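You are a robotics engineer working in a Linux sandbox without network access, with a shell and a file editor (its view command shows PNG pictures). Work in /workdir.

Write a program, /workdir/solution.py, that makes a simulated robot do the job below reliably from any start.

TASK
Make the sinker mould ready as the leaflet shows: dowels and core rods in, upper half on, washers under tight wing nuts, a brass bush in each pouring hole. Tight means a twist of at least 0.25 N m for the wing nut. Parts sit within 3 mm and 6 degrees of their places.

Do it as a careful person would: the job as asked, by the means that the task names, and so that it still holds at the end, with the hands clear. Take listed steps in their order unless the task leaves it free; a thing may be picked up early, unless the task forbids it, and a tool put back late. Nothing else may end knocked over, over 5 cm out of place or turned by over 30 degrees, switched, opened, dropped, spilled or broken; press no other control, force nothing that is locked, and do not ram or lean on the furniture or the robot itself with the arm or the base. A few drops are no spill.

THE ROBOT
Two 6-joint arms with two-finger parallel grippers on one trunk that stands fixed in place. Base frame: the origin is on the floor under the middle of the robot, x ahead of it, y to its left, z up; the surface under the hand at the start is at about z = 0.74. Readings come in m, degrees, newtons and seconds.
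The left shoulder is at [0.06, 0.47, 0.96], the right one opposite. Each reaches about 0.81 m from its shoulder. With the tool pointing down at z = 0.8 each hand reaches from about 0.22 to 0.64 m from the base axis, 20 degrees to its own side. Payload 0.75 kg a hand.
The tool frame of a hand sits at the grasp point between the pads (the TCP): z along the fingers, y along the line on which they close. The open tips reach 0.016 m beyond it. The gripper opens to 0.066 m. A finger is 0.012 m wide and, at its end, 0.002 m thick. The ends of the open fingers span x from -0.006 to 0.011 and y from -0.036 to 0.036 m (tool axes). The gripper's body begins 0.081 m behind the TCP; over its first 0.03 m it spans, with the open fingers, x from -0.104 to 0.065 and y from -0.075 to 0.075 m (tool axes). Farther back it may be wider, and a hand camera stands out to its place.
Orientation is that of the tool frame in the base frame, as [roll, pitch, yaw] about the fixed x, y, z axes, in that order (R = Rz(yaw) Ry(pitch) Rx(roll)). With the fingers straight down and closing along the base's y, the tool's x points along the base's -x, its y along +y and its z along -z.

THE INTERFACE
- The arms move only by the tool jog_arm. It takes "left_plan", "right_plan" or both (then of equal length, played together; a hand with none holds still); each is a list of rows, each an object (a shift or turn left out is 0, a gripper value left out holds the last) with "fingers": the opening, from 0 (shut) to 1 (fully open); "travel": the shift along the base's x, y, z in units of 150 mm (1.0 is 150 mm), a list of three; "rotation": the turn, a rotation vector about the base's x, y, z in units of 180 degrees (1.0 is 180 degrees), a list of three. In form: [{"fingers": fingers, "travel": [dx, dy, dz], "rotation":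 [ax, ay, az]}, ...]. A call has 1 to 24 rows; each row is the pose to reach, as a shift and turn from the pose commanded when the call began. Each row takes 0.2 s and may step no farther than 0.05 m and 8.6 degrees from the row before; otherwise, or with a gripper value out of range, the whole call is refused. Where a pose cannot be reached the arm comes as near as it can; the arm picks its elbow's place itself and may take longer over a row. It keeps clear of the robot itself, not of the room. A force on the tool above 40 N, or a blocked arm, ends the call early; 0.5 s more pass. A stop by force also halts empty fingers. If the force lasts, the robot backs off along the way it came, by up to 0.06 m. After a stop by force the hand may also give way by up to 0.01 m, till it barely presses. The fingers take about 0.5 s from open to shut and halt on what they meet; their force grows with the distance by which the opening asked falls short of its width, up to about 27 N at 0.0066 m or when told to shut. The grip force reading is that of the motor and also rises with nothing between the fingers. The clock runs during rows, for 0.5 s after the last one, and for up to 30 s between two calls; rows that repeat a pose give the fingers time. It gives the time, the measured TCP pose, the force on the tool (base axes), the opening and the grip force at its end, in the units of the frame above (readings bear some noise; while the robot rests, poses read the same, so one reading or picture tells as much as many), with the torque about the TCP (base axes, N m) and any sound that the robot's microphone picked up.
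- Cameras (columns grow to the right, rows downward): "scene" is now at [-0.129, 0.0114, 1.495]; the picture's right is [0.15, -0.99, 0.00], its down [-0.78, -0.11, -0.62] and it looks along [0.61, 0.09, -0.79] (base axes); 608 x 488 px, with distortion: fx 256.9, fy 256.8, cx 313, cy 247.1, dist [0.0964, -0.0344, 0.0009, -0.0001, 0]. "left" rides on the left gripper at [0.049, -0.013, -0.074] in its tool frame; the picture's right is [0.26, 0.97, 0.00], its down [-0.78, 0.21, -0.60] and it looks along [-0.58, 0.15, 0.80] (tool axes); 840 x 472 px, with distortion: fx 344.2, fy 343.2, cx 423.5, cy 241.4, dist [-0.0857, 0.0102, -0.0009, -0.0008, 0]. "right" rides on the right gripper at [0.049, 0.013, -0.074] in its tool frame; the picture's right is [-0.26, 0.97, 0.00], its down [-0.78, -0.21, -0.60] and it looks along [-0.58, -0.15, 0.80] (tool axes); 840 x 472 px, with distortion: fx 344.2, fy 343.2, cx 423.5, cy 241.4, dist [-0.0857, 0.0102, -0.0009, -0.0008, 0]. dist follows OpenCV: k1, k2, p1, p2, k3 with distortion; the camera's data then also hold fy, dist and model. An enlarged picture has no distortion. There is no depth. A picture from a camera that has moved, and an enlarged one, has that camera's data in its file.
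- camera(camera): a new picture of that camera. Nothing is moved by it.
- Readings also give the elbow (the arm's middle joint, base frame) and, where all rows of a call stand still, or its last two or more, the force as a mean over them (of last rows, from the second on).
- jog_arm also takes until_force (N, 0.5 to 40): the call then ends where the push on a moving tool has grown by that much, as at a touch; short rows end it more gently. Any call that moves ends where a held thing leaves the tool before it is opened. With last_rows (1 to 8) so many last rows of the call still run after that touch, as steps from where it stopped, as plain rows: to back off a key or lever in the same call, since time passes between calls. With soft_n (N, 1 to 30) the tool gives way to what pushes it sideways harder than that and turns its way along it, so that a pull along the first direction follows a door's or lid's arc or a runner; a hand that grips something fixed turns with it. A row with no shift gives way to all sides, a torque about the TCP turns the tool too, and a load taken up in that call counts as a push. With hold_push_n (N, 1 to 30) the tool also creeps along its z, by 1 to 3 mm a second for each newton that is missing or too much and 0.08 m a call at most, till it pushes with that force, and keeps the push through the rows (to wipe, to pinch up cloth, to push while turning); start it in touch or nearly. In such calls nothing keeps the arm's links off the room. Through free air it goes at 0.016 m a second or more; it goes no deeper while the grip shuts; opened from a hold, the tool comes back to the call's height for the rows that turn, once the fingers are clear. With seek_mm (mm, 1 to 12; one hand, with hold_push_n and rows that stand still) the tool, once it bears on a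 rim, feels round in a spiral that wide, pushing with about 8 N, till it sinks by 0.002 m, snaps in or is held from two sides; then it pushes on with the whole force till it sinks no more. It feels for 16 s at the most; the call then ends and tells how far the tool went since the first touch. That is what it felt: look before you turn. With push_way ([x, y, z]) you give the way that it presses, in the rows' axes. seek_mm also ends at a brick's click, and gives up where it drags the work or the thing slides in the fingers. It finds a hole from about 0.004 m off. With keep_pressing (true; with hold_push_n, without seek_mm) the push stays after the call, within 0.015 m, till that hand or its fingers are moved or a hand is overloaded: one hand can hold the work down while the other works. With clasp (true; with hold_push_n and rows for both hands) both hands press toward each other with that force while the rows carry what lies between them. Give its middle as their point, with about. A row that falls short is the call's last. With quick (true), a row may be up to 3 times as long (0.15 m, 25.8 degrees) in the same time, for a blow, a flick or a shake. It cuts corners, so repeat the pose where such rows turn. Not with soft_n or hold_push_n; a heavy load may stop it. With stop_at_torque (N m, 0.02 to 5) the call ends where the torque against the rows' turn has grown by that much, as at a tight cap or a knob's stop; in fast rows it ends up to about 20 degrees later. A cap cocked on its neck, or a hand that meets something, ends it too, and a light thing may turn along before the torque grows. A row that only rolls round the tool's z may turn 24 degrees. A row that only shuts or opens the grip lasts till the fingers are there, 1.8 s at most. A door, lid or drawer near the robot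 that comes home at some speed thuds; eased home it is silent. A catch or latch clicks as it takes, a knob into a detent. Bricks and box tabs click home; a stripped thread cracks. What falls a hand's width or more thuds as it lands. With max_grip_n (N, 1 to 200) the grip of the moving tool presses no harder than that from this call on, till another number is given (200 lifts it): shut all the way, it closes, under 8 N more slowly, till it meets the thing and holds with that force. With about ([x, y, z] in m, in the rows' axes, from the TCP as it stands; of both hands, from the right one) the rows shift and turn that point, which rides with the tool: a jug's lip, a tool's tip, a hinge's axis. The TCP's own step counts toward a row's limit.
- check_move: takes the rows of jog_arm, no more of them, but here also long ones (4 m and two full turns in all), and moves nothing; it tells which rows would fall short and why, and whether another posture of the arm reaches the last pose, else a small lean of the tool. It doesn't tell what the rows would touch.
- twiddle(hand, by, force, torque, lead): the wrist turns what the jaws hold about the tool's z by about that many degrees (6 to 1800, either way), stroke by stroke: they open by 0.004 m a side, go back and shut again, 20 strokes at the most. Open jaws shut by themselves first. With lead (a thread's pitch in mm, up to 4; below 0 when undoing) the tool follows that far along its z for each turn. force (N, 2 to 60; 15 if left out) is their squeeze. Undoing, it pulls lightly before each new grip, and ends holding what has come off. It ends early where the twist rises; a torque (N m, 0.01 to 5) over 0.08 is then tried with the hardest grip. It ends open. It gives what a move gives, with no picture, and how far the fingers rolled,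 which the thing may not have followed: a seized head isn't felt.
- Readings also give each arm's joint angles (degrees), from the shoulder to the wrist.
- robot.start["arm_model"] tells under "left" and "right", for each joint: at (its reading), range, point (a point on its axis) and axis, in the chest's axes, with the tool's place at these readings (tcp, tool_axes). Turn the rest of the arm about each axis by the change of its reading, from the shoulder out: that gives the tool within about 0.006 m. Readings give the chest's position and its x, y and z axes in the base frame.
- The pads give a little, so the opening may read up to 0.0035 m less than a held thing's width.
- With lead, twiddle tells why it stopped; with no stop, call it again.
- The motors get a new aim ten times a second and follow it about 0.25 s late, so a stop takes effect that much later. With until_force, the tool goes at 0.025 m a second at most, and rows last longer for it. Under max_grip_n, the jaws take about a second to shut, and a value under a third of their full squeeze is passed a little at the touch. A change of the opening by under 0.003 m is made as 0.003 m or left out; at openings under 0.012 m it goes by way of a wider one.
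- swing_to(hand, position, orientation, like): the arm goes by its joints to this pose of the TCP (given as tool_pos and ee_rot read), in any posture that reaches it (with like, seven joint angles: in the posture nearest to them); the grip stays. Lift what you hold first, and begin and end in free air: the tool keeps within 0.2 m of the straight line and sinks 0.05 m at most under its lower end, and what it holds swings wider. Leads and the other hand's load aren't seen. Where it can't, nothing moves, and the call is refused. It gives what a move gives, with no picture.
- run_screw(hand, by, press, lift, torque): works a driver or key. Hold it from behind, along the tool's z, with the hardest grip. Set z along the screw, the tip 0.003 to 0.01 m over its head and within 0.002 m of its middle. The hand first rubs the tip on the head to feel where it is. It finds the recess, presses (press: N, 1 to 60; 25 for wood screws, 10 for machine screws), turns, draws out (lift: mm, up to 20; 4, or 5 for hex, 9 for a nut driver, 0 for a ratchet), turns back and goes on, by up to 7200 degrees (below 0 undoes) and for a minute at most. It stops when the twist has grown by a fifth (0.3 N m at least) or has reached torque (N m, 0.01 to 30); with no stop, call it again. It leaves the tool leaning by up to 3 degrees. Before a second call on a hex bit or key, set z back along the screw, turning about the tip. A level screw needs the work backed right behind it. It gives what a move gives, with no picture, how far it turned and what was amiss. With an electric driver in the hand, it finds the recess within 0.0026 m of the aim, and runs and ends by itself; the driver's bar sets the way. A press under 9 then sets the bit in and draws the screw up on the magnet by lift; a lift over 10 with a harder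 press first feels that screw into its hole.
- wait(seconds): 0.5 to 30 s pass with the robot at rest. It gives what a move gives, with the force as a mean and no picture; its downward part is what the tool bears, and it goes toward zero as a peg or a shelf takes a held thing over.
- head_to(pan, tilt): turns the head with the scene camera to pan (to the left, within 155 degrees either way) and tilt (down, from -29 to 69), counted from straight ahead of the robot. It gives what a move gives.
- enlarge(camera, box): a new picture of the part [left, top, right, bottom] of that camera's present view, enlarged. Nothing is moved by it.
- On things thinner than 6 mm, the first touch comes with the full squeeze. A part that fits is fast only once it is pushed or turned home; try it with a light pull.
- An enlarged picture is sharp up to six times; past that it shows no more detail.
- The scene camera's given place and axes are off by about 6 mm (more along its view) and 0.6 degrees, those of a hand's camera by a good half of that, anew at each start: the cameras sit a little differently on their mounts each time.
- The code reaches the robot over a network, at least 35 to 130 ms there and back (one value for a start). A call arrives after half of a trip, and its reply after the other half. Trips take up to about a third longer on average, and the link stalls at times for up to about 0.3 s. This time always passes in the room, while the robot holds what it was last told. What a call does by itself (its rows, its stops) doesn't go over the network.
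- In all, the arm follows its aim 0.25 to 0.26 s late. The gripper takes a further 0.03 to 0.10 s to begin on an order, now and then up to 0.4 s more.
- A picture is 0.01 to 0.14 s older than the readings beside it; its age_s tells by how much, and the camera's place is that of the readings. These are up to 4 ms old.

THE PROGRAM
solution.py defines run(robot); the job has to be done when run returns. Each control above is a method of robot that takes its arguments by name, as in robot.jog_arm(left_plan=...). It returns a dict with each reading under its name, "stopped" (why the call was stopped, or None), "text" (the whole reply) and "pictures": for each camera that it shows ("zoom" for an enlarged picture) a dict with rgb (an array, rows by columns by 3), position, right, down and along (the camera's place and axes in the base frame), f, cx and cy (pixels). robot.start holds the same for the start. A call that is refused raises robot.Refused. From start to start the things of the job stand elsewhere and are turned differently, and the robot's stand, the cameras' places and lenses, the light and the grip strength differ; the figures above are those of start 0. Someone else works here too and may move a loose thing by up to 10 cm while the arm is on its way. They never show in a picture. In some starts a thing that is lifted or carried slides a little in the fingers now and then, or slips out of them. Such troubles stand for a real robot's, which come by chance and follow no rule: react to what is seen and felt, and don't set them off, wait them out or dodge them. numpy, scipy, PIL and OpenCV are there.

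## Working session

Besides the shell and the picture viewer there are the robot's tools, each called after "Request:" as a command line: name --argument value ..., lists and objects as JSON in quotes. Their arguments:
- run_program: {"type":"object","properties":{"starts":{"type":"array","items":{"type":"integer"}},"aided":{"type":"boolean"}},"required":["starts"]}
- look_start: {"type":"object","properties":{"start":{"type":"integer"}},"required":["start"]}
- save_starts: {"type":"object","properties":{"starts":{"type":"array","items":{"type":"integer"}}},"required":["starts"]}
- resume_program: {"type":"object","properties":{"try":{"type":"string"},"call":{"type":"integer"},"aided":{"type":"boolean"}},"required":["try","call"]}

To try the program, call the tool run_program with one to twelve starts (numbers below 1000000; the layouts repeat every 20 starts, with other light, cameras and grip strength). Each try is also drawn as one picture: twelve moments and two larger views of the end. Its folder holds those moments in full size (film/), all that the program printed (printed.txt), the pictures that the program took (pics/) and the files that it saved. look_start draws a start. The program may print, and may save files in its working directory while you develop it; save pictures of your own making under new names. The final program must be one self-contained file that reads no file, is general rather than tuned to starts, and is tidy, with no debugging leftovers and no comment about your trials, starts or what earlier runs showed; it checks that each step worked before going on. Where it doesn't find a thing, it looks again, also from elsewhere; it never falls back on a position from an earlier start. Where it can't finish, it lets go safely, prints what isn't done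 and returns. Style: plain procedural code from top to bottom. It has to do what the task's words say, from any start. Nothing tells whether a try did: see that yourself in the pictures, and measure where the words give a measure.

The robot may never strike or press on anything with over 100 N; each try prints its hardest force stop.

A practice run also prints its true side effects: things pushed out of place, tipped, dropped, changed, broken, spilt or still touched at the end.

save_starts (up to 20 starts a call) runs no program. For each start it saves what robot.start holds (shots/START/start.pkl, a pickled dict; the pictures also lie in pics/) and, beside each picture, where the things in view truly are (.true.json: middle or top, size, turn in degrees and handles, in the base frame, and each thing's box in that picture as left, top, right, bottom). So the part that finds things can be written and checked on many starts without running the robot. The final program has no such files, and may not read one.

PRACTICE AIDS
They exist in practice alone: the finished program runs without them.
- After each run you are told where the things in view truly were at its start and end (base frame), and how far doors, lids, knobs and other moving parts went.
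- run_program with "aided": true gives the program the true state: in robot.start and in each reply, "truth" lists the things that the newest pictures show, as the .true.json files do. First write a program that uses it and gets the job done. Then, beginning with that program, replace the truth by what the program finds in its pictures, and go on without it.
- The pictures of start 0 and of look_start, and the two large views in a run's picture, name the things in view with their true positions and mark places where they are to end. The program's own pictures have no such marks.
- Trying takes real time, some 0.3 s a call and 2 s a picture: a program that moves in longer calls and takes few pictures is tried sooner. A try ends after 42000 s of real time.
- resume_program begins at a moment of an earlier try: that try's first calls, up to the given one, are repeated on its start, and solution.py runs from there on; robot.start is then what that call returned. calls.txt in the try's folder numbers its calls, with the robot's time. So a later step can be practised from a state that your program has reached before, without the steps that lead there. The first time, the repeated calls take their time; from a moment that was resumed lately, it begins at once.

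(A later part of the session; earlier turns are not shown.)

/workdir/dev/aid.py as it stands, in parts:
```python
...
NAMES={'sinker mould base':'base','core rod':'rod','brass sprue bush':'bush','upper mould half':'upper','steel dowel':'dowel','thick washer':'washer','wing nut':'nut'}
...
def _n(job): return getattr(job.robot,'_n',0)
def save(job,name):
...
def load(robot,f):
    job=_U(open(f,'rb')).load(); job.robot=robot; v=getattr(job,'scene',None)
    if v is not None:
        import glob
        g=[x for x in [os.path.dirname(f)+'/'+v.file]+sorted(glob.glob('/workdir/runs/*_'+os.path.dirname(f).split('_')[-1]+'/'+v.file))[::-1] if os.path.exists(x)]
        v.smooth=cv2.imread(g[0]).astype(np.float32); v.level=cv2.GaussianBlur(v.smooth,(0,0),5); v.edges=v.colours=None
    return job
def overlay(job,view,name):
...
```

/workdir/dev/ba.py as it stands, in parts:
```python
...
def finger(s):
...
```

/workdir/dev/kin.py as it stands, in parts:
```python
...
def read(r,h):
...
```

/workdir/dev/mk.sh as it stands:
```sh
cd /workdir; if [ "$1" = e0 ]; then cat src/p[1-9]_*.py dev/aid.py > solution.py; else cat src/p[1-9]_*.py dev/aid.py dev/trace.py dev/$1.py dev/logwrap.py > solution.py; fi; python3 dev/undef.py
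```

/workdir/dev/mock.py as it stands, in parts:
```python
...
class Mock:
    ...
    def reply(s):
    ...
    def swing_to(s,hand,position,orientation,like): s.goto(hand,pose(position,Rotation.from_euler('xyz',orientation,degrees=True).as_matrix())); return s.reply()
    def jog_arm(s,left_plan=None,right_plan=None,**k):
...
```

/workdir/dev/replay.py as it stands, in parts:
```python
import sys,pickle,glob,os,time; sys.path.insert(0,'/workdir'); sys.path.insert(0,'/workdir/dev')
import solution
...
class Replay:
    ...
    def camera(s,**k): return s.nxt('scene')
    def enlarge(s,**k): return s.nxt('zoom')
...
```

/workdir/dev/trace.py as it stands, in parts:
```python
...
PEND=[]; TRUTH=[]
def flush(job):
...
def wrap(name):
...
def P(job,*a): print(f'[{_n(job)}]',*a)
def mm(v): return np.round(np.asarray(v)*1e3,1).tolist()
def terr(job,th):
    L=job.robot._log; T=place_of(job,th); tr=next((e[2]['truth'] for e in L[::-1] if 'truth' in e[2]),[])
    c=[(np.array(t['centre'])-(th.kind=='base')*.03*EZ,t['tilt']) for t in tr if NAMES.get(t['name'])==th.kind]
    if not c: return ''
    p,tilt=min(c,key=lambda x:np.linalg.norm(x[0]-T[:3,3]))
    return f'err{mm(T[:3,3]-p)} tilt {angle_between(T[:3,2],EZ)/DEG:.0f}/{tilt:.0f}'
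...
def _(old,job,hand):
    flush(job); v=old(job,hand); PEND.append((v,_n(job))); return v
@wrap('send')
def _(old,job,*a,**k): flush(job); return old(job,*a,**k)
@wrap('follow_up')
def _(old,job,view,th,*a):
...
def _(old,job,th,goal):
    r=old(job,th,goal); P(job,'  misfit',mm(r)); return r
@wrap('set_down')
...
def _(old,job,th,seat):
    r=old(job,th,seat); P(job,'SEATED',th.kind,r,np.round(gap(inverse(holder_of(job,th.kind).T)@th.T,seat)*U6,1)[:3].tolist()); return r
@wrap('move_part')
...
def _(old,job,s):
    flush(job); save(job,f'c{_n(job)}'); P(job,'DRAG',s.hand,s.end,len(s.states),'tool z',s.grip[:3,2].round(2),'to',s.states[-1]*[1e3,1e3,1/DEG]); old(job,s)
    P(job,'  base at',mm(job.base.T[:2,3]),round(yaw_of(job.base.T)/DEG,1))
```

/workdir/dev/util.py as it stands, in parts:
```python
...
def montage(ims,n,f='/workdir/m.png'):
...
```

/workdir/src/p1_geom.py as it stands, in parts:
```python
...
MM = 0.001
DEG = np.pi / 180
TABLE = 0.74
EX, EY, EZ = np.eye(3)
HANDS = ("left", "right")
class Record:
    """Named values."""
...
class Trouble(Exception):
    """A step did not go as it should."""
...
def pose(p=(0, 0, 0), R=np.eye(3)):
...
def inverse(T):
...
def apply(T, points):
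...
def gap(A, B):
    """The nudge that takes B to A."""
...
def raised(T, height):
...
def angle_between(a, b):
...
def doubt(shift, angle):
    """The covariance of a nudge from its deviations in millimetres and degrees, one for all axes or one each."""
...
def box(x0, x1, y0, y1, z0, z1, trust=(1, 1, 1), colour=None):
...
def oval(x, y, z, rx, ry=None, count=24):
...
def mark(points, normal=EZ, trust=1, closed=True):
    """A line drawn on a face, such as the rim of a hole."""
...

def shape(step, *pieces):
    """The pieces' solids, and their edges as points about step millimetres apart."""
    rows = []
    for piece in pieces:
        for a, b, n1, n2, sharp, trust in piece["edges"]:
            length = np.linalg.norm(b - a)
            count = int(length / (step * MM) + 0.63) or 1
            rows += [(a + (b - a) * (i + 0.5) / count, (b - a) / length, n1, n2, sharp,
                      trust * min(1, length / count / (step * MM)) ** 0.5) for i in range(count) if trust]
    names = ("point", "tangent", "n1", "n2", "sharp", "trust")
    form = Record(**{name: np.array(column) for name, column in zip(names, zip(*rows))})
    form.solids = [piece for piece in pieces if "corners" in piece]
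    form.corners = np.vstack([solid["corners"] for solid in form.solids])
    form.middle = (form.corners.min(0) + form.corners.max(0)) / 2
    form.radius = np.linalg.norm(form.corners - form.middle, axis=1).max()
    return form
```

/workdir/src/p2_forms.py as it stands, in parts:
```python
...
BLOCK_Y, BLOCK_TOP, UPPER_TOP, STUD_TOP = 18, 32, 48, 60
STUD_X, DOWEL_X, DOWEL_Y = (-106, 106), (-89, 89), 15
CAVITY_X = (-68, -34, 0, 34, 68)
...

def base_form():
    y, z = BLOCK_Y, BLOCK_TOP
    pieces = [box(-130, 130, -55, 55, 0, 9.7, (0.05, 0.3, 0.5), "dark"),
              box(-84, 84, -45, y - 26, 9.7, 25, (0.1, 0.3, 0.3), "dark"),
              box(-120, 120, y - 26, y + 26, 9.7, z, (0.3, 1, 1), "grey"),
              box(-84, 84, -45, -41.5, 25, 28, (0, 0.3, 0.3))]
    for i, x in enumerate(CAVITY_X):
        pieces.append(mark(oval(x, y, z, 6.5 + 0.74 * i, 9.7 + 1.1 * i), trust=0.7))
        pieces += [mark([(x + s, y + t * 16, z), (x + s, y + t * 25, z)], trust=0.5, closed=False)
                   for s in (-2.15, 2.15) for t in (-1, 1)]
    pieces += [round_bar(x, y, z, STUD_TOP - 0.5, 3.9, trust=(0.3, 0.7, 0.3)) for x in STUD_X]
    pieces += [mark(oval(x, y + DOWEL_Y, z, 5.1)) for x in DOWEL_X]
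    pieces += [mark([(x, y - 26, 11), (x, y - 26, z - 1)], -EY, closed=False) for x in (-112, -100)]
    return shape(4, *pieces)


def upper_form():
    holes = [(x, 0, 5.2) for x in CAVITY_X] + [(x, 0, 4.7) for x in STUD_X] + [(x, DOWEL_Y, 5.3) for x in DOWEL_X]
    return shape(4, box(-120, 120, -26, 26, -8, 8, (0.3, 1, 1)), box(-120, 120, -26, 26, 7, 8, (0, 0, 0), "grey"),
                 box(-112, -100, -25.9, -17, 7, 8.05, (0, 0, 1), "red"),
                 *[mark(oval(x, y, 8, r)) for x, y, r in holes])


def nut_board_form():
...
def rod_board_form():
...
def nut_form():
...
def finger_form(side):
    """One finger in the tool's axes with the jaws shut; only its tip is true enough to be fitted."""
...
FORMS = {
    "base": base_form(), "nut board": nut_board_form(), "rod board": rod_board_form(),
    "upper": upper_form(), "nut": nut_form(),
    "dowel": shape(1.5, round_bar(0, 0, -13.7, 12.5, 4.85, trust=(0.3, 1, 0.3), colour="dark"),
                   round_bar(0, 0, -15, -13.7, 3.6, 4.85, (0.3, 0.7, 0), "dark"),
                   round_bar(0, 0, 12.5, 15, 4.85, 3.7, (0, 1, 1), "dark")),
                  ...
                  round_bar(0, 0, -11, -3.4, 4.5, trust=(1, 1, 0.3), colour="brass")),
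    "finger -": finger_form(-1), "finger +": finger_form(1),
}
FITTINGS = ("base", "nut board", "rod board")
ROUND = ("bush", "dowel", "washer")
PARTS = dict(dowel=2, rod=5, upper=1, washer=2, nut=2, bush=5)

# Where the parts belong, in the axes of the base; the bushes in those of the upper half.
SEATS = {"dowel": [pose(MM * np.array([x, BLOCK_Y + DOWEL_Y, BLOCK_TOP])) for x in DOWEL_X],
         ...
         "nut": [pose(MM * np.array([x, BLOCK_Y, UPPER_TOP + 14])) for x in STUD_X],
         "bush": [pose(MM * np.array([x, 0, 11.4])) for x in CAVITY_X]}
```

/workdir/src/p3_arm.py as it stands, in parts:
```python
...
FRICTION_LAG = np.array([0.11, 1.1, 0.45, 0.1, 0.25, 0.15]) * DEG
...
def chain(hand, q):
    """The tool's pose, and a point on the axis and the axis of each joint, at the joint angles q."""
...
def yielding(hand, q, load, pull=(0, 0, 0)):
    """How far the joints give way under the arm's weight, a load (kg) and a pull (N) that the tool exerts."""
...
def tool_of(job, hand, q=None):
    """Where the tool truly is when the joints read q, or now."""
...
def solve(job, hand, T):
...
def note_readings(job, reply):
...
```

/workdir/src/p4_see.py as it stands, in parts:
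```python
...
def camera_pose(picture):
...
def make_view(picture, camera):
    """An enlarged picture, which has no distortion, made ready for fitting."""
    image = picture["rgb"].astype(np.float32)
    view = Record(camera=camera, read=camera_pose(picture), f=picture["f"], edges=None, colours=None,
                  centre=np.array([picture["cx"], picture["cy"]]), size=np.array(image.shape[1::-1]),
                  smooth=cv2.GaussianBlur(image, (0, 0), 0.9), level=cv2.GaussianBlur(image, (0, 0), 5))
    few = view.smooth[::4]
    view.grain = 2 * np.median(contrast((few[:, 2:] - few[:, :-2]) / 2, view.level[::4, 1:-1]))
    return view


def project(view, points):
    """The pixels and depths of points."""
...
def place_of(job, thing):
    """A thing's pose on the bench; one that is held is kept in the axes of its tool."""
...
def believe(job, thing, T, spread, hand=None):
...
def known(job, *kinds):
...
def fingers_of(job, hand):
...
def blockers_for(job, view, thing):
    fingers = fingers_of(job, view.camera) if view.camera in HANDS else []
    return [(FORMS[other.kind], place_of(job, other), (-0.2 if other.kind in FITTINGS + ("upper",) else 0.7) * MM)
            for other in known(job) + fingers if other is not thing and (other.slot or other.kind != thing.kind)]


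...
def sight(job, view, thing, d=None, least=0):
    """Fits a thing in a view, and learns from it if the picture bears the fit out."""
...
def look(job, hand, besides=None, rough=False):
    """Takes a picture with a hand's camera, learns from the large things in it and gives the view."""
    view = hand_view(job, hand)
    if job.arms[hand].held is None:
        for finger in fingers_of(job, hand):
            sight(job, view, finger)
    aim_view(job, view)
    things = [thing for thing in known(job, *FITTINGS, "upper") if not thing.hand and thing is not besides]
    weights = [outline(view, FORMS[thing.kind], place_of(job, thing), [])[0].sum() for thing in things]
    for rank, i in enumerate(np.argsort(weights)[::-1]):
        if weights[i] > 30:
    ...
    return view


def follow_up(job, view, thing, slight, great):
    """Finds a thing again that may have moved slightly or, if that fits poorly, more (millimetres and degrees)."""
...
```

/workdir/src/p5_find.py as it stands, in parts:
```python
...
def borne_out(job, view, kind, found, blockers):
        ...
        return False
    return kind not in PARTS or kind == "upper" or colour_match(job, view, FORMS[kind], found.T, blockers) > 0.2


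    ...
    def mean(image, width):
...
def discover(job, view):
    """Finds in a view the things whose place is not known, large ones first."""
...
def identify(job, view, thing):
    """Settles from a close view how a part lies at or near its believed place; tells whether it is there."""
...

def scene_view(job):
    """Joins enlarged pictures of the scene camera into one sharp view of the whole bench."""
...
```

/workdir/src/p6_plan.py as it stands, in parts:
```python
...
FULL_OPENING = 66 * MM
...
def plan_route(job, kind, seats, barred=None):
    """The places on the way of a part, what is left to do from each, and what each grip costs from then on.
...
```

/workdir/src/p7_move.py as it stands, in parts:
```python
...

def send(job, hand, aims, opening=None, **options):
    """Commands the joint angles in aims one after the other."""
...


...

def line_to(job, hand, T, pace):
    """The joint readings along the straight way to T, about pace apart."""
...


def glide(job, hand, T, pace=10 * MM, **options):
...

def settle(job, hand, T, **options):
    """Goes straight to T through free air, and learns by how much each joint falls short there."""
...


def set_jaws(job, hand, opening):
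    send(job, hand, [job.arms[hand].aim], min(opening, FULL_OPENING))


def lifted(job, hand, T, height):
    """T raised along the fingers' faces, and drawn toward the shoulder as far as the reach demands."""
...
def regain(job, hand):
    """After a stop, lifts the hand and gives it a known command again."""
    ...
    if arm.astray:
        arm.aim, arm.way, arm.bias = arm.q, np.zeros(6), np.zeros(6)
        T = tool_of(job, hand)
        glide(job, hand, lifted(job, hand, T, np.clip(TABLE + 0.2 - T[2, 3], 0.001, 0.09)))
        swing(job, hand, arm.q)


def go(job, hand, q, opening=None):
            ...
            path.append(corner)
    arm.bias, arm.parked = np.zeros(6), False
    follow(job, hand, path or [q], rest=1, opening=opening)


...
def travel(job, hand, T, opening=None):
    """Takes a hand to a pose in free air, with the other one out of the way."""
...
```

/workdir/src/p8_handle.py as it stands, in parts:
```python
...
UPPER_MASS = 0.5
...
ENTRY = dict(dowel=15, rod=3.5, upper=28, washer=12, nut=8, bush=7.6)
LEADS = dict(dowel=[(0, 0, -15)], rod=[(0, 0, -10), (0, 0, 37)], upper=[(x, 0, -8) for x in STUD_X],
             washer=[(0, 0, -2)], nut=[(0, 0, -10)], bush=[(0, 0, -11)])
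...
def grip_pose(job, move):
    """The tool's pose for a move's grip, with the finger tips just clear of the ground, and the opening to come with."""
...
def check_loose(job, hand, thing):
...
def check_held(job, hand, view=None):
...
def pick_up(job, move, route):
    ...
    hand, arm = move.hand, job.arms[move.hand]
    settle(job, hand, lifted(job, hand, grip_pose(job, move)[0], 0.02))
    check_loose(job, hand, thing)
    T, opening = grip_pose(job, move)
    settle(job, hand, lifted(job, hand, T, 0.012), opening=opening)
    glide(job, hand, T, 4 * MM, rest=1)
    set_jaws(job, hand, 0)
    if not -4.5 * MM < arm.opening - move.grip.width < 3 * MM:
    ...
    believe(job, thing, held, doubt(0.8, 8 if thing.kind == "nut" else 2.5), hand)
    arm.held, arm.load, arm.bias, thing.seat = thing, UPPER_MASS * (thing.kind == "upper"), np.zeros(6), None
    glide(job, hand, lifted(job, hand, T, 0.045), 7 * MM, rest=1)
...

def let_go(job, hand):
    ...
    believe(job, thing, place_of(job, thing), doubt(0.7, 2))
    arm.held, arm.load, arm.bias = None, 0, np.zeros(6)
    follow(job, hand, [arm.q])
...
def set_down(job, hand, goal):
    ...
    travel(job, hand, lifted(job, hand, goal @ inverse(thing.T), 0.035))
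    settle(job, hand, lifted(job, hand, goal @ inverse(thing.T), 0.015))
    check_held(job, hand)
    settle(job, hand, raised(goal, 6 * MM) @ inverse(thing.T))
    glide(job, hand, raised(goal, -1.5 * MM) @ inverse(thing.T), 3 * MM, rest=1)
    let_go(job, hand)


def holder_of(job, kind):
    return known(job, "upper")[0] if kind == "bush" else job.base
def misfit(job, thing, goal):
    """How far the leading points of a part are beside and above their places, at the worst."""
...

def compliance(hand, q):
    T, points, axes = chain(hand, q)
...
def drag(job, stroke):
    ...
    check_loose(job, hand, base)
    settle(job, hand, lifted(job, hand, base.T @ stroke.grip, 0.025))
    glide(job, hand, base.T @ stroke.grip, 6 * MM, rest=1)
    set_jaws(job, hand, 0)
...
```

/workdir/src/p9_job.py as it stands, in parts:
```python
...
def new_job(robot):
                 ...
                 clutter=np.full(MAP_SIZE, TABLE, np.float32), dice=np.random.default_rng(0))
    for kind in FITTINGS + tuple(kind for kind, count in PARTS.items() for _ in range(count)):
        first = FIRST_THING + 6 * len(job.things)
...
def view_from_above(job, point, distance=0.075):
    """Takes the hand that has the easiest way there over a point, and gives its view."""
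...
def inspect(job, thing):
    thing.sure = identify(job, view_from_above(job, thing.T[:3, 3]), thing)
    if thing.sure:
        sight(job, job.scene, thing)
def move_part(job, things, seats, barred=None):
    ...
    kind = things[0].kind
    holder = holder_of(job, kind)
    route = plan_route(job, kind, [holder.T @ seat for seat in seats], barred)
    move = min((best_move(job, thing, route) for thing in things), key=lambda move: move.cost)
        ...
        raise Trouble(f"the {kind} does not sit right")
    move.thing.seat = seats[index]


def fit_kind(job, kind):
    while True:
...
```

```bash
cd /workdir; cp -r src src_bak18; python3 - <<'EOF'
import re
def sub(f,a,b,n=1):
    s=open(f).read(); assert s.count(a)>=1,(f,a); 
    if n==1: assert s.count(a)==1,(f,a,s.count(a))
    open(f,'w').write(s.replace(a,b))
f='src/p7_move.py'
s=open(f).read()
a=s.index('def send('); b=s.index('def line_to(')
s=s[:a]+'''def take_reply(job, hand, reply):
    arm = job.arms[hand]
    note_readings(job, reply)
    if reply["stopped"] or "out of reach" in reply["text"]:
        arm.aim, arm.astray = arm.q, True
        raise Trouble(f"the {hand} arm stopped: {reply['stopped'] or 'out of reach'}")


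def send(job, hand, aims, opening=None, **options):
    """Commands the joint angles in aims one after the other."""
    arm = job.arms[hand]
    start, poses = chain(hand, arm.aim)[0], []
    for a, b in zip([arm.aim] + aims, aims):
        count = 1
        while True:
            path = [chain(hand, a + (b - a) * i / count)[0] for i in range(count + 1)]
            steps = np.array([gap(*pair) for pair in zip(path[1:], path)])
            excess = max(np.linalg.norm(steps[:, :3], axis=1).max() / 0.04, np.linalg.norm(steps[:, 3:], axis=1).max() / 0.146)
            if excess <= 1:
                break
            count = int(count * excess) + 1
        poses += path[1:]
    grip = {} if opening is None else {"fingers": float(np.clip(opening / FULL_OPENING, 0, 1))}
    while poses:
        steps = [gap(T, start) for T in poses[:20]]
        rows = [dict(travel=list(d[:3] / 0.15), rotation=list(d[3:] / np.pi), **grip) for d in steps]
        take_reply(job, hand, job.robot.jog_arm(**{hand + "_plan": rows}, **options))
        start, poses = poses[len(steps) - 1], poses[20:]
    arm.aim = aims[-1]


def swing(job, hand, aim):
    """Commands joint angles directly, after which the commanded pose is known for sure."""
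    arm, T = job.arms[hand], chain(hand, aim)[0]
    angles = Rotation.from_matrix(T[:3, :3]).as_euler("xyz", degrees=True)
    like = np.insert(aim / DEG * ([1] * 6 if hand == "right" else [-1, 1, 1, -1, 1, -1]), 2, 0)
    take_reply(job, hand, job.robot.swing_to(hand=hand, position=list(T[:3, 3]), orientation=list(angles), like=list(like)))
    arm.aim, arm.astray = aim, False


def aim_for(arm, hand, q, last):
    """The command under which the joints come from the readings last to rest at q, for all their sag and friction."""
    arm.way = np.where(np.abs(q - last) > 0.02 * DEG, np.sign(q - last), arm.way)
    return q + yielding(hand, q, arm.load) + arm.way * FRICTION_LAG


def follow(job, hand, path, rest=0, **options):
    """Goes through a list of joint readings; a joint that turns back has its slack taken up first."""
    arm = job.arms[hand]
    before = arm.way
    aims = [aim_for(arm, hand, path[0], arm.q)]
    if (arm.way != before)[1:3].any():
        aims.insert(0, arm.q + yielding(hand, arm.q, arm.load) + 0.7 * arm.way * FRICTION_LAG)
    aims += [aim_for(arm, hand, q, last) for q, last in zip(path[1:], path)]
    send(job, hand, aims + aims[-1:] * rest, **options)


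def creep(job, hand, T):
    """Makes a short move, which ends more exactly when it is made by the joints than by rows."""
    arm = job.arms[hand]
    swing(job, hand, aim_for(arm, hand, solve(job, hand, T), arm.q))


'''+s[b:]
a=s.index('def settle('); b=s.index('def set_jaws(')
s=s[:a]+s[b:]
s=s.replace("arm.aim, arm.way, arm.bias = arm.q, np.zeros(6), np.zeros(6)","arm.aim, arm.way = arm.q, np.zeros(6)")
s=s.replace("        swing(job, hand, arm.q)\n","        creep(job, hand, raised(tool_of(job, hand), -MM))\n")
s=s.replace("arm.bias, arm.parked = np.zeros(6), False","arm.parked = False")
open(f,'w').write(s)

f='src/p8_handle.py'
sub(f,'''    settle(job, hand, lifted(job, hand, grip_pose(job, move)[0], 0.02))
    check_loose(job, hand, thing)
    T, opening = grip_pose(job, move)
    settle(job, hand, lifted(job, hand, T, 0.012), opening=opening)
    glide(job, hand, T, 4 * MM, rest=1)
''','''    glide(job, hand, lifted(job, hand, grip_pose(job, move)[0], 0.022), rest=1)
    check_loose(job, hand, thing)
    T, opening = grip_pose(job, move)
    set_jaws(job, hand, opening)
    for height in (0.014, 0.006, 0):
        creep(job, hand, lifted(job, hand, T, height))
''')
sub(f,'arm.held, arm.load, arm.bias, thing.seat = thing, UPPER_MASS * (thing.kind == "upper"), np.zeros(6), None','arm.held, arm.load, thing.seat = thing, UPPER_MASS * (thing.kind == "upper"), None')
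sub(f,'arm.held, arm.load, arm.bias = None, 0, np.zeros(6)','arm.held, arm.load = None, 0')
sub(f,'''    settle(job, hand, lifted(job, hand, goal @ inverse(thing.T), 0.015))
    check_held(job, hand)
    settle(job, hand, raised(goal, 6 * MM) @ inverse(thing.T))
    glide(job, hand, raised(goal, -1.5 * MM) @ inverse(thing.T), 3 * MM, rest=1)
''','''    glide(job, hand, lifted(job, hand, goal @ inverse(thing.T), 0.015), rest=1)
    check_held(job, hand)
    for height in (7, 2.5, -1):
        creep(job, hand, raised(goal, height * MM) @ inverse(thing.T))
''')
s=open(f).read()
a=s.index('def holder_of('); b=s.index('def compliance(')
s=s[:a]+'''def misfit(job, thing, seat):
    """How far each leading point of a part is from where it belongs."""
    leads = np.array(LEADS[thing.kind]) * MM
    return apply(place_of(job, thing), leads) - apply(job.base.T @ seat, leads)


def hold_over(job, hand, seat, height):
    """Holds a part some millimetres over a seat."""
    creep(job, hand, raised(job.base.T @ seat, height * MM) @ inverse(job.arms[hand].held.T))


def check_both(job, hand):
    """Finds a held part and the mould in one picture."""
    view = look(job, hand, job.base)
    if not follow_up(job, view, job.base, (0.3, 0.1), (2.5, 1.5)):
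        raise Trouble("the mould is not where it was")
    check_held(job, hand, view)


def line_up(job, hand, seat):
    """Brings a held part just over the place where it enters its seat; gives the seat to aim at to get there."""
    thing, aim = job.arms[hand].held, seat
    for tries in range(8):
        for height in (10, 6, 2.5):
            hold_over(job, hand, aim, ENTRY[thing.kind] + height)
        if not tries:
            check_both(job, hand)
        off = misfit(job, thing, seat) * [1, 1, 0]
        if np.linalg.norm(off, axis=1).max() < (0.4 + 0.07 * tries) * MM:
            break
        aim = pose(-0.5 * bool(tries) * off.mean(0) @ job.base.T[:3, :3]) @ aim
    return aim


def insert(job, hand, seat):
    """Lowers a held part into its seat, with a new aim each time that it lands on the rim."""
    thing = job.arms[hand].held
    entry = ENTRY[thing.kind]
    travel(job, hand, lifted(job, hand, job.base.T @ seat @ inverse(thing.T), (entry + 25) * MM))
    check_both(job, hand)
    for tries in range(8):
        aim = line_up(job, hand, pose(np.r_[job.dice.normal(size=2), 0] * 0.12 * tries * MM) @ seat)
        for height in (entry - 1, max(entry - 6, -2)):
            hold_over(job, hand, aim, height)
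        if thing.kind == "nut":
            return
        if thing.kind == "upper":
            check_both(job, hand)
        if misfit(job, thing, seat)[:, 2].max() < max(entry - 2.5, 1.5) * MM:
            break
    else:
        raise Trouble(f"the {thing.kind} does not go in")
    for height in [*range(int(entry) - 12, 0, -6), -2, -5, -9]:
        hold_over(job, hand, aim, height)
        if height < 0 and misfit(job, thing, seat)[:, 2].max() < 0.8 * MM:
            break


def is_seated(job, thing, seat):
    goal = job.base.T @ seat
    askew = angle_between(thing.T[:3, 2], goal[:3, 2])
    return np.linalg.norm(thing.T[:3, 3] - goal[:3, 3]) < 2.5 * MM and askew < 5 * DEG


'''+s[b:]
s=s.replace("    settle(job, hand, lifted(job, hand, base.T @ stroke.grip, 0.025))\n","    glide(job, hand, lifted(job, hand, base.T @ stroke.grip, 0.025), rest=1)\n")
open(f,'w').write(s)

f='src/p2_forms.py'
sub(f,'''def shape(step, *pieces):''','''def shape(step, *pieces):''') if 0 else None
sub(f,"def base_form():","def base_pieces():")
sub(f,'''    return shape(4, *pieces)


def upper_form():
    holes = [(x, 0, 5.2) for x in CAVITY_X] + [(x, 0, 4.7) for x in STUD_X] + [(x, DOWEL_Y, 5.3) for x in DOWEL_X]
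    return shape(4, box(-120, 120, -26, 26, -8, 8, (0.3, 1, 1)), box(-120, 120, -26, 26, 7, 8, (0, 0, 0), "grey"),
                 box(-112, -100, -25.9, -17, 7, 8.05, (0, 0, 1), "red"),
                 *[mark(oval(x, y, 8, r)) for x, y, r in holes])
''','''    return pieces


def upper_pieces(y, z):
    """The upper half with its middle at y and z."""
    holes = [(x, y, 5.2) for x in CAVITY_X] + [(x, y, 4.7) for x in STUD_X] + [(x, y + DOWEL_Y, 5.3) for x in DOWEL_X]
    return [box(-120, 120, y - 26, y + 26, z - 8, z + 8, (0.3, 1, 1)),
            box(-120, 120, y - 26, y + 26, z + 7, z + 8, (0, 0, 0), "grey"),
            box(-112, -100, y - 25.9, y - 17, z + 7, z + 8.05, (0, 0, 1), "red"),
            *[mark(oval(*middle, z + 8, r)) for *middle, r in holes]]
''')
sub(f,'''    "base": base_form(), "nut board": nut_board_form(), "rod board": rod_board_form(),
    "upper": upper_form(), "nut": nut_form(),''','''    "base": shape(4, *base_pieces()), "upper": shape(4, *upper_pieces(0, 0)),
    "mould": shape(4, *base_pieces(), *upper_pieces(BLOCK_Y, UPPER_TOP - 8)),
    "nut board": nut_board_form(), "rod board": rod_board_form(), "nut": nut_form(),''')
sub(f,'FITTINGS = ("base", "nut board", "rod board")','# The base is called the mould once the upper half is on it.\nFITTINGS = ("base", "nut board", "rod board", "mould")')
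sub(f,"in the axes of the base; the bushes in those of the upper half.","in the axes of the base.")
sub(f,'"bush": [pose(MM * np.array([x, 0, 11.4]))','"bush": [pose(MM * np.array([x, BLOCK_Y, UPPER_TOP + 3.4]))')
f='src/p9_job.py'
sub(f,"for kind in FITTINGS + tuple(","for kind in FITTINGS[:3] + tuple(")
sub(f,'''    holder = holder_of(job, kind)
    route = plan_route(job, kind, [holder.T @ seat for seat in seats], barred)''','''    route = plan_route(job, kind, [job.base.T @ seat for seat in seats], barred)''')
sub(f,'''    move.thing.seat = seats[index]
''','''    move.thing.seat = seats[index]
    if kind == "upper":
        move.thing.T, job.base.kind = None, "mould"
''')
sub(f,'''    thing.sure = identify(job, view_from_above(job, thing.T[:3, 3]), thing)
    if thing.sure:''','''    view = view_from_above(job, thing.T[:3, 3])
    thing.sure = bool(sight(job, view, thing)) if thing.kind == "upper" else identify(job, view, thing)
    if thing.sure:''')
f='dev/trace.py'
sub(f,"r=old(job,th,goal); P(job,'  misfit',mm(r)); return r","r=old(job,th,goal); P(job,'  misfit',mm(r),'F',job.arms[th.hand].force if th.hand else ''); return r")
sub(f,"holder_of(job,th.kind).T","job.base.T")
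sub(f,"if NAMES.get(t['name'])==th.kind]","if NAMES.get(t['name'])==th.kind.replace('mould','base')]")
sub(f,"(th.kind=='base')*.03*EZ","(th.kind in('base','mould'))*.03*EZ")
sub(f,"@wrap('follow_up')","@wrap('swing')\ndef _(old,job,*a,**k): flush(job); return old(job,*a,**k)\n@wrap('follow_up')")
EOF
cat > dev/e7.py <<'EOF'
def screw_down(job,hand,seat): raise Trouble('stop')
def run(robot):
    job=load(robot,'/workdir/runs/018_start55/c300.pkl')
    up=known(job,'upper')[0]; up.T=None; discover(job,job.scene); up.sure=False; print(up.T[:3,3])
    try:
        for kind in ('upper','washer','nut'): fit_kind(job,kind)
    finally: flush(job); save(job,f'c{_n(job)}')
EOF
bash dev/mk.sh e7; grep -n "bias\|settle" src/*.py
```

```text
(no output)
```

```bash
cd /workdir; sed -i 's/        creep(job, hand, raised(tool_of(job, hand), -MM))/        swing(job, hand, aim_for(arm, hand, arm.q, arm.q))/' src/p7_move.py; bash dev/mk.sh e7
```

```text
(no output)
```

Request:
resume_program --try "018_start55" --call 300 --aided true

```text
start 55: the program ran to its end; ended at 498 s after 21 calls; force stops 0; side effects: none; picture: runs/019_start55/film.png
truly, at the start (base frame, m): sinker mould base middle [0.398, 0.07, 0.77], turned 95.0 degrees; core rod middle [0.366, 0.441, 0.758], turned -163.0 degrees; brass sprue bush middle [0.462, 0.439, 0.763], turned 139.0 degrees; core rod middle [0.477, 0.533, 0.751], turned -5.0 degrees; brass sprue bush middle [0.573, 0.482, 0.751], turned 88.0 degrees; core rod middle [0.389, 0.37, 0.758], turned -91.0 degrees; brass sprue bush middle [0.499, 0.369, 0.765], turned -91.0 degrees; core rod middle [0.388, 0.324, 0.758], turned -91.0 degrees; brass sprue bush middle [0.412, 0.416, 0.763], turned -3.0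 degrees; core rod middle [0.388, 0.278, 0.758], turned -91.0 degrees; brass sprue bush middle [0.411, 0.453, 0.763], turned -179.0 degrees; upper mould half middle [0.501, -0.226, 0.76], turned -87.0 degrees; steel dowel middle [0.347, -0.311, 0.767], turned -63.0 degrees; thick washer middle [0.367, -0.142, 0.761], turned -87.0 degrees; steel dowel middle [0.444, -0.19, 0.767], turned 66.0 degrees; thick washer middle [0.37, -0.202, 0.761], turned -87.0 degrees
truly, at the end (base frame, m): sinker mould base middle [0.362, 0.048, 0.77], turned 111.0 degrees; core rod middle [0.383, -0.017, 0.772], turned 110.0 degrees; brass sprue bush middle [0.462, 0.439, 0.763], turned 139.0 degrees; core rod middle [0.335, 0.11, 0.772], turned 110.0 degrees; brass sprue bush middle [0.573, 0.482, 0.751], turned 88.0 degrees; core rod middle [0.347, 0.078, 0.772], turned 110.0 degrees; brass sprue bush middle [0.499, 0.369, 0.765], turned -91.0 degrees; core rod middle [0.371, 0.015, 0.772], turned 110.0 degrees; brass sprue bush middle [0.412, 0.416, 0.763], turned -3.0 degrees; core rod middle [0.359, 0.046, 0.772], turned 110.0 degrees; brass sprue bush middle [0.411, 0.453, 0.763], turned -179.0 degrees; upper mould half middle [0.344, 0.044, 0.809], turned 110.0 degrees; thick washer middle [0.367, -0.142, 0.761], turned -87.0 degrees; steel dowel middle [0.3, 0.12, 0.772], turned 167.0 degrees; thick washer middle [0.37, -0.202, 0.761], turned -87.0 degrees; wing nut middle [0.443, -0.293, 0.76], turned 109.0 degrees
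```

```bash
cd /workdir; grep -v "^  File\|^    \|^Trace" runs/019_start55/out.txt | cut -c1-200; ls runs/019_start55; head -3 runs/019_start55/calls.txt | cut -c1-200
```

```text
[ 0.51 -0.22  0.76]
[4] inspect upper True [505.7, -219.4, 760.5] err[4.7, 6.6, 0.5] tilt 0/0
[4] PICK upper [505.7, -219.4, 760.5] right grip 21 cost 1.0/0.2
[6]   see upper  0.83 w160 [0.1, 0.1, 0.1, -0.1, -0.2, 0.0] err[4.8, 6.7, 0.5] tilt 0/0
[8]   see upper  0.83 w121 [-0.1, 0.1, 0.1, 0.1, 0.0, 0.0] err[4.8, 6.7, 0.6] tilt 0/0
[9]   jaws 62.0 -> 61.7
[13]   jaws 0.0 -> 51.9
[15]   see upper held 0.82 w87 [0.7, 0.0, 0.1, -0.2, -0.3, 0.2] err[4.0, 6.8, 0.6] tilt 0/0
[15] INSERT [0.0, 18.0, 40.0]
[18]   see base  0.79 w19 [-0.1, -0.1, -0.0, -0.0, 0.0, 0.0] err[1.7, 5.3, -0.0] tilt 0/0
[18]   see upper held 0.81 w87 [0.0, 0.0, -0.0, -0.2, 0.0, -0.0] err[2.5, 3.9, -0.0] tilt 1/1
<run_path>.Trouble: the right arm stopped: stopped (right hand): the held thing left the tool; the commanded pose is now the measured one
c21.pkl
c4.pkl
calls.txt
film
film.png
log.pkl
out.txt
pics
printed.txt
solution.py
v15.jpg
v18.jpg
v4.jpg
v6.jpg
v8.jpg
1 1.8 s swing_to
2 4.0 s swing_to
3 5.2 s head_to
```

```bash
cd /workdir; python3 - <<'EOF'
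import sys; sys.path.insert(0,'dev')
from replay import *
L=pickle.load(open('runs/019_start55/log.pkl','rb'))
for i in range(12,22):
    n,k,r=L[i]
    if 'right_tool_pos' in r: print(i,n,r['time'],r['right_tool_pos'],r['right_ee_rot'],r['right_wrist_force'],r['right_moment'],r['right_opening'],r['right_finger_force'],r['stopped'], k.get('position'))
print(L[21][2]['text'][:1500])
for i in (18,20,21): print([t for t in L[i][2].get('truth',[]) if 'upper' in t['name']])
montage([cv2.imread(f'runs/019_start55/v{i}.jpg')[...,::-1] for i in (15,18)],2)
EOF
```

```text
12 swing_to 484.0 [0.5024, -0.2199, 0.7785] [-179.6, -11.6, -87.9] [1.8, 1.7, 3.2] [-0.12, 0.24, -0.1] 0.0617 0.1 None [np.float64(0.5034488902562018), np.float64(-0.21906377483199554), np.float64(0.7810321527646067)]
13 jog_arm 485.6 [0.5024, -0.22, 0.7783] [-179.5, -11.7, -87.9] [1.9, 1.9, 6.8] [0.03, 0.36, -0.04] 0.0519 32.8 None None
14 jog_arm 488.1 [0.5024, -0.2215, 0.8194] [-179.6, -12.5, -87.4] [0.8, 0.1, -12.0] [0.12, -0.28, 0.08] 0.0519 33.3 None None
16 jog_arm 493.1 [0.3712, 0.0142, 0.8682] [177.7, -6.6, 126.6] [-10.7, -15.5, -4.5] [-0.23, -0.01, 0.05] 0.0519 33.1 None None
17 jog_arm 494.6 [0.348, 0.0368, 0.8509] [-179.7, -9.3, 110.1] [1.5, 3.4, 0.2] [-0.28, 0.04, 0.08] 0.0519 32.2 None None
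19 swing_to 495.9 [0.3474, 0.0355, 0.8365] [-179.4, -9.0, 109.8] [1.2, 3.5, -1.1] [-0.26, 0.14, 0.07] 0.0519 32.7 None [np.float64(0.35025847692650774), np.float64(0.03850369721970667), np.float64(0.8473036171012447)]
20 swing_to 496.7 [0.3479, 0.0356, 0.8317] [-179.4, -9.0, 109.7] [2.3, 3.3, 2.4] [-0.18, 0.08, 0.07] 0.0435 0.1 None [np.float64(0.35031390881360897), np.float64(0.03858389990872817), np.float64(0.843311953975321)]
21 swing_to 497.4 [0.348, 0.0359, 0.8312] [-179.5, -9.1, 109.6] [6.5, 9.8, 1.4] [-0.21, 0.19, 0.01] 0.0 26.1 stopped (right hand): the held thing left the tool; the commanded pose is now the measured one [np.float64(0.35035685771655006), np.float64(0.038648429802539616), np.float64(0.8398198481811747)]
time: 497.4
left_tool_pos: [0.2472, 0.4693, 1.0488]
left_ee_rot: [-179.9, -0.3, -179.9]
left_wrist_force: [-0.5, -0.4, -0.2]
left_moment: [0.05, 0.01, -0.01]
left_opening: 0.0228
left_finger_force: 0.0
left_joint angles: [0.1, -32.6, 0.0, 121.9, 0.1, 91.1, 0.1]
left_elbow: [-0.052, 0.4701, 1.2451]
right_tool_pos: [0.348, 0.0359, 0.8312]
right_ee_rot: [-179.5, -9.1, 109.6]
right_wrist_force: [6.5, 9.8, 1.4]
right_moment: [-0.21, 0.19, 0.01]
right_opening: 0.0
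right_finger_force: 26.1
right_joint angles: [57.8, 51.5, 0.0, 52.3, 7.9, 71.1, 125.8]
right_elbow: [0.2051, -0.24, 1.1001]
chest position: [-0.0001, 0.0002, 0.9601]
chest axes: [[1.0, 0.0, 0.0], [0.0, 1.0, 0.0], [0.0, 0.0, 1.0]]
head pan, tilt: [-0.1, 51.9]
stopped (right hand): the held thing left the tool; the commanded pose is now the measured one
[{'name': 'upper mould half', 'centre': [0.344, 0.046, 0.836], 'size': [0.24, 0.052, 0.016], 'yaw': 111.0, 'tilt': 1, 'foot_top_z': [0.826, 0.845]}]
[{'name': 'upper mould half', 'centre': [0.343, 0.044, 0.809], 'size': [0.24, 0.052, 0.016], 'yaw': 110.0, 'tilt': 3, 'foot_top_z': [0.799, 0.818]}]
[{'name': 'upper mould half', 'centre': [0.344, 0.044, 0.809], 'size': [0.24, 0.052, 0.016], 'yaw': 110.0, 'tilt': 0, 'foot_top_z': [0.8, 0.817]}]
```

View /workdir/m.png

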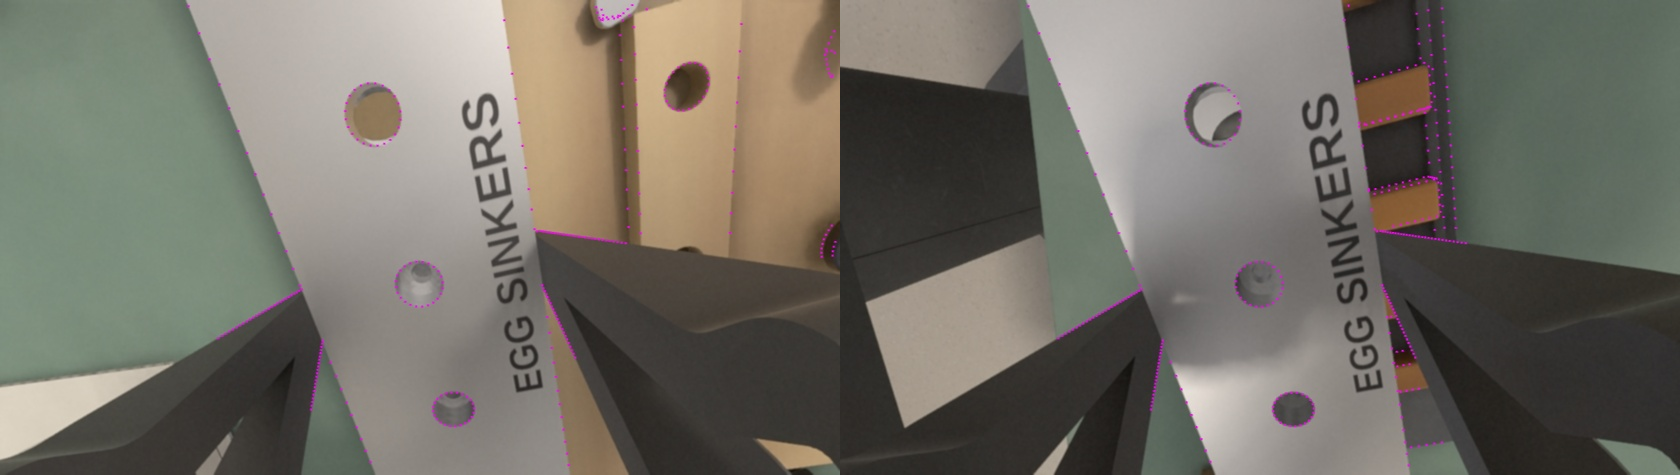

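```bash
cd /workdir; cat > dev/ed.py <<'EOF'
def sub(f,a,b):
    f='/workdir/'+(f if '/' in f else 'src/'+f+'.py'); s=open(f).read(); assert s.count(a)==1,(f,a,s.count(a)); open(f,'w').write(s.replace(a,b))
def between(f,a,b,new):
    f='/workdir/'+(f if '/' in f else 'src/'+f+'.py'); s=open(f).read(); i=s.index(a); j=s.index(b,i) if b else len(s); open(f,'w').write(s[:i]+new+s[j:])
EOF
python3 - <<'EOF'
import sys; sys.path.insert(0,'/workdir/dev')
from ed import *
sub('p2_forms','''    "finger -": finger_form(-1), "finger +": finger_form(1),
''','''    "finger -": finger_form(-1), "finger +": finger_form(1),
    "gripper": shape(50, box(-115, 66, -22, 22, -130, -72), box(-25, 30, -80, 80, -130, -70),
                     box(-45, 45, -45, 45, -260, -100)),
''')
sub('p4_see','edges=None, colours=None,','edges=None, colours=None, screens=[],')
sub('p4_see','''    return [(FORMS[other.kind], place_of(job, other), (-0.2 if other.kind in FITTINGS + ("upper",) else 0.7) * MM)
            for other in known(job) + fingers if other is not thing and (other.slot or other.kind != thing.kind)]''','''    others = [other for other in known(job) + fingers if other is not thing and (other.slot or other.kind != thing.kind)]
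    return view.screens + [(FORMS[other.kind], place_of(job, other), (-0.2 if other.kind in LARGE else 0.7) * MM)
                           for other in others]''')
sub('p4_see','known(job, *FITTINGS, "upper")','known(job, *LARGE)')
sub('p2_forms','ROUND = (','LARGE = FITTINGS + ("upper",)\nROUND = (')
sub('p5_find','return kind not in PARTS or kind == "upper" or colour_match','return kind not in PARTS or kind in LARGE or colour_match')
between('p5_find','def scene_view(',None,'''def scene_picture(job, point):
    """The sharpest picture that the scene camera gives round a point."""
    middle = project(job.wide, np.array(point))[0]
    return job.robot.enlarge(camera="scene", box=[*(middle - (51, 41)), *(middle + (51, 41))])["pictures"]["zoom"]


def glance(job, point):
    """The scene camera's view of a point with the hands where they are."""
    view = make_view(scene_picture(job, point), "scene")
    for hand in HANDS:
        view.screens.append((FORMS["gripper"], tool_of(job, hand), 0))
        view.screens += [(FORMS[finger.kind], place_of(job, finger), 2 * MM) for finger in fingers_of(job, hand)]
    return view


def scene_view(job):
    """Joins enlarged pictures of the scene camera into one sharp view of the whole bench."""
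    plain = job.robot.camera(camera="scene")["pictures"]["scene"]
    wide = job.wide = Record(T=camera_pose(plain), f=plain["f"], centre=np.array([plain["cx"], plain["cy"]]))
    tiles = [scene_picture(job, (x, y, TABLE)) for x in (0.37, 0.6) for y in (0.52, 0.26, 0, -0.26, -0.52)]
    f = tiles[-1]["f"]
    frame = project(wide, np.array([(0.21, 0.7, TABLE), (0.21, -0.7, TABLE), (0.85, 0, TABLE)]))[0]
    frame = (frame - wide.centre) * f / wide.f
    centre = -frame.min(0)
    image = np.zeros((*np.ptp(frame, axis=0).astype(int)[::-1], 3), np.uint8)
    for tile in [plain] + tiles:
        k = f / tile["f"]
        warp = np.c_[k * np.eye(2), centre - k * np.array([tile["cx"], tile["cy"]])]
        cv2.warpAffine(tile["rgb"], warp, image.shape[1::-1], image, cv2.INTER_LINEAR, cv2.BORDER_TRANSPARENT)
    return make_view(dict(plain, rgb=image, f=f, cx=centre[0], cy=centre[1]), "scene")
''')
between('p8_handle','def check_both(','def line_up(','''def check_both(job, hand):
    """Finds a held part and the mould in one picture; the upper half hides the mould from the hand's own camera."""
    thing, view = job.arms[hand].held, look(job, hand, job.base)
    check_held(job, hand, view)
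    if thing.kind == "upper":
        view = glance(job, job.base.T[:3, 3] + 0.04 * EZ)
    if not follow_up(job, view, job.base, (0.3, 0.1), (2.5, 1.5)):
        raise Trouble("the mould is not where it was")
    if thing.kind == "upper":
        sight(job, view, thing)


''')
sub('p8_handle','def is_seated(','''def twist(job, hand, angle, step, limit):
    """Rolls the wrist clockwise in rows of step; tells whether the torque grew by limit on the way."""
    arm = job.arms[hand]
    axis, count = chain(hand, arm.aim)[0][:3, 2], int(np.ceil(angle / step))
    rows = [dict(rotation=list(axis * angle * (i + 1) / count / np.pi)) for i in range(count)]
    reply = job.robot.jog_arm(**{hand + "_plan": rows}, stop_at_torque=limit)
    note_readings(job, reply)
    arm.aim = arm.aim + angle * np.eye(6)[5]
    return reply


def is_seated(''')
sub('dev/trace.py',"@wrap('send')","@wrap('glance')\ndef _(old,job,p):\n    flush(job); v=old(job,p); PEND.append((v,_n(job))); return v\n@wrap('send')")
sub('dev/aid.py',"v.edges=v.colours=None\n","v.edges=v.colours=None; v.screens=[]\n")
EOF
cat > dev/e7.py <<'EOF'
def screw_down(job,hand,seat): raise Trouble('stop')
def run(robot):
    job=load(robot,'/workdir/runs/018_start55/c300.pkl')
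    plain=robot.camera(camera="scene")["pictures"]["scene"]; job.wide = Record(T=camera_pose(plain), f=plain["f"], centre=np.array([plain["cx"], plain["cy"]]))
    up=known(job,'upper')[0]; up.T=None; discover(job,job.scene); up.sure=False; print(up.T[:3,3])
    try:
        for kind in ('upper','washer','nut'):
            for k in range(2):
                try: fit_kind(job,kind)
                except Trouble as e:
                    P(job,'TROUBLE',e)
                    if 'left the tool' not in str(e): raise
                    for h,arm in job.arms.items():
                        if arm.held:
                            th=arm.held; believe(job,th,raised(place_of(job,th),-.004),doubt(3,2)); arm.held=None; arm.load=0; th.sure=False; regain(job,h)
    finally: flush(job); save(job,f'c{_n(job)}')
EOF
bash dev/mk.sh e7
```

```text
(no output)
```

Request:
resume_program --try "018_start55" --call 300 --aided true

```text
start 55: the program ran to its end; ended at 631 s after 173 calls; force stops 0; side effects: none; picture: runs/020_start55/film.png
truly, at the start (base frame, m): sinker mould base middle [0.398, 0.07, 0.77], turned 95.0 degrees; core rod middle [0.366, 0.441, 0.758], turned -163.0 degrees; brass sprue bush middle [0.462, 0.439, 0.763], turned 139.0 degrees; core rod middle [0.477, 0.533, 0.751], turned -5.0 degrees; brass sprue bush middle [0.573, 0.482, 0.751], turned 88.0 degrees; core rod middle [0.389, 0.37, 0.758], turned -91.0 degrees; brass sprue bush middle [0.499, 0.369, 0.765], turned -91.0 degrees; core rod middle [0.388, 0.324, 0.758], turned -91.0 degrees; brass sprue bush middle [0.412, 0.416, 0.763], turned -3.0 degrees; core rod middle [0.388, 0.278, 0.758], turned -91.0 degrees; brass sprue bush middle [0.411, 0.453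, 0.763], turned -179.0 degrees; upper mould half middle [0.501, -0.226, 0.76], turned -87.0 degrees; steel dowel middle [0.347, -0.311, 0.767], turned -63.0 degrees; thick washer middle [0.367, -0.142, 0.761], turned -87.0 degrees; steel dowel middle [0.444, -0.19, 0.767], turned 66.0 degrees; thick washer middle [0.37, -0.202, 0.761], turned -87.0 degrees
truly, at the end (base frame, m): sinker mould base middle [0.362, 0.048, 0.77], turned 111.0 degrees; core rod middle [0.382, -0.017, 0.772], turned 110.0 degrees; brass sprue bush middle [0.462, 0.439, 0.763], turned 139.0 degrees; core rod middle [0.335, 0.111, 0.772], turned 110.0 degrees; brass sprue bush middle [0.573, 0.482, 0.751], turned 88.0 degrees; core rod middle [0.347, 0.079, 0.772], turned 110.0 degrees; brass sprue bush middle [0.499, 0.369, 0.765], turned -91.0 degrees; core rod middle [0.371, 0.015, 0.772], turned 110.0 degrees; brass sprue bush middle [0.412, 0.416, 0.763], turned -3.0 degrees; core rod middle [0.359, 0.047, 0.772], turned 110.0 degrees; brass sprue bush middle [0.411, 0.453, 0.763], turned -179.0 degrees; upper mould half middle [0.346, 0.043, 0.78], turned 111.0 degrees; steel dowel middle [0.363, -0.047, 0.772], turned 47.0 degrees; thick washer middle [0.382, -0.058, 0.79], turned -107.0 degrees; steel dowel middle [0.3, 0.12, 0.772], turned 166.0 degrees; thick washer middle [0.37, -0.202, 0.761], turned -87.0 degrees
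```

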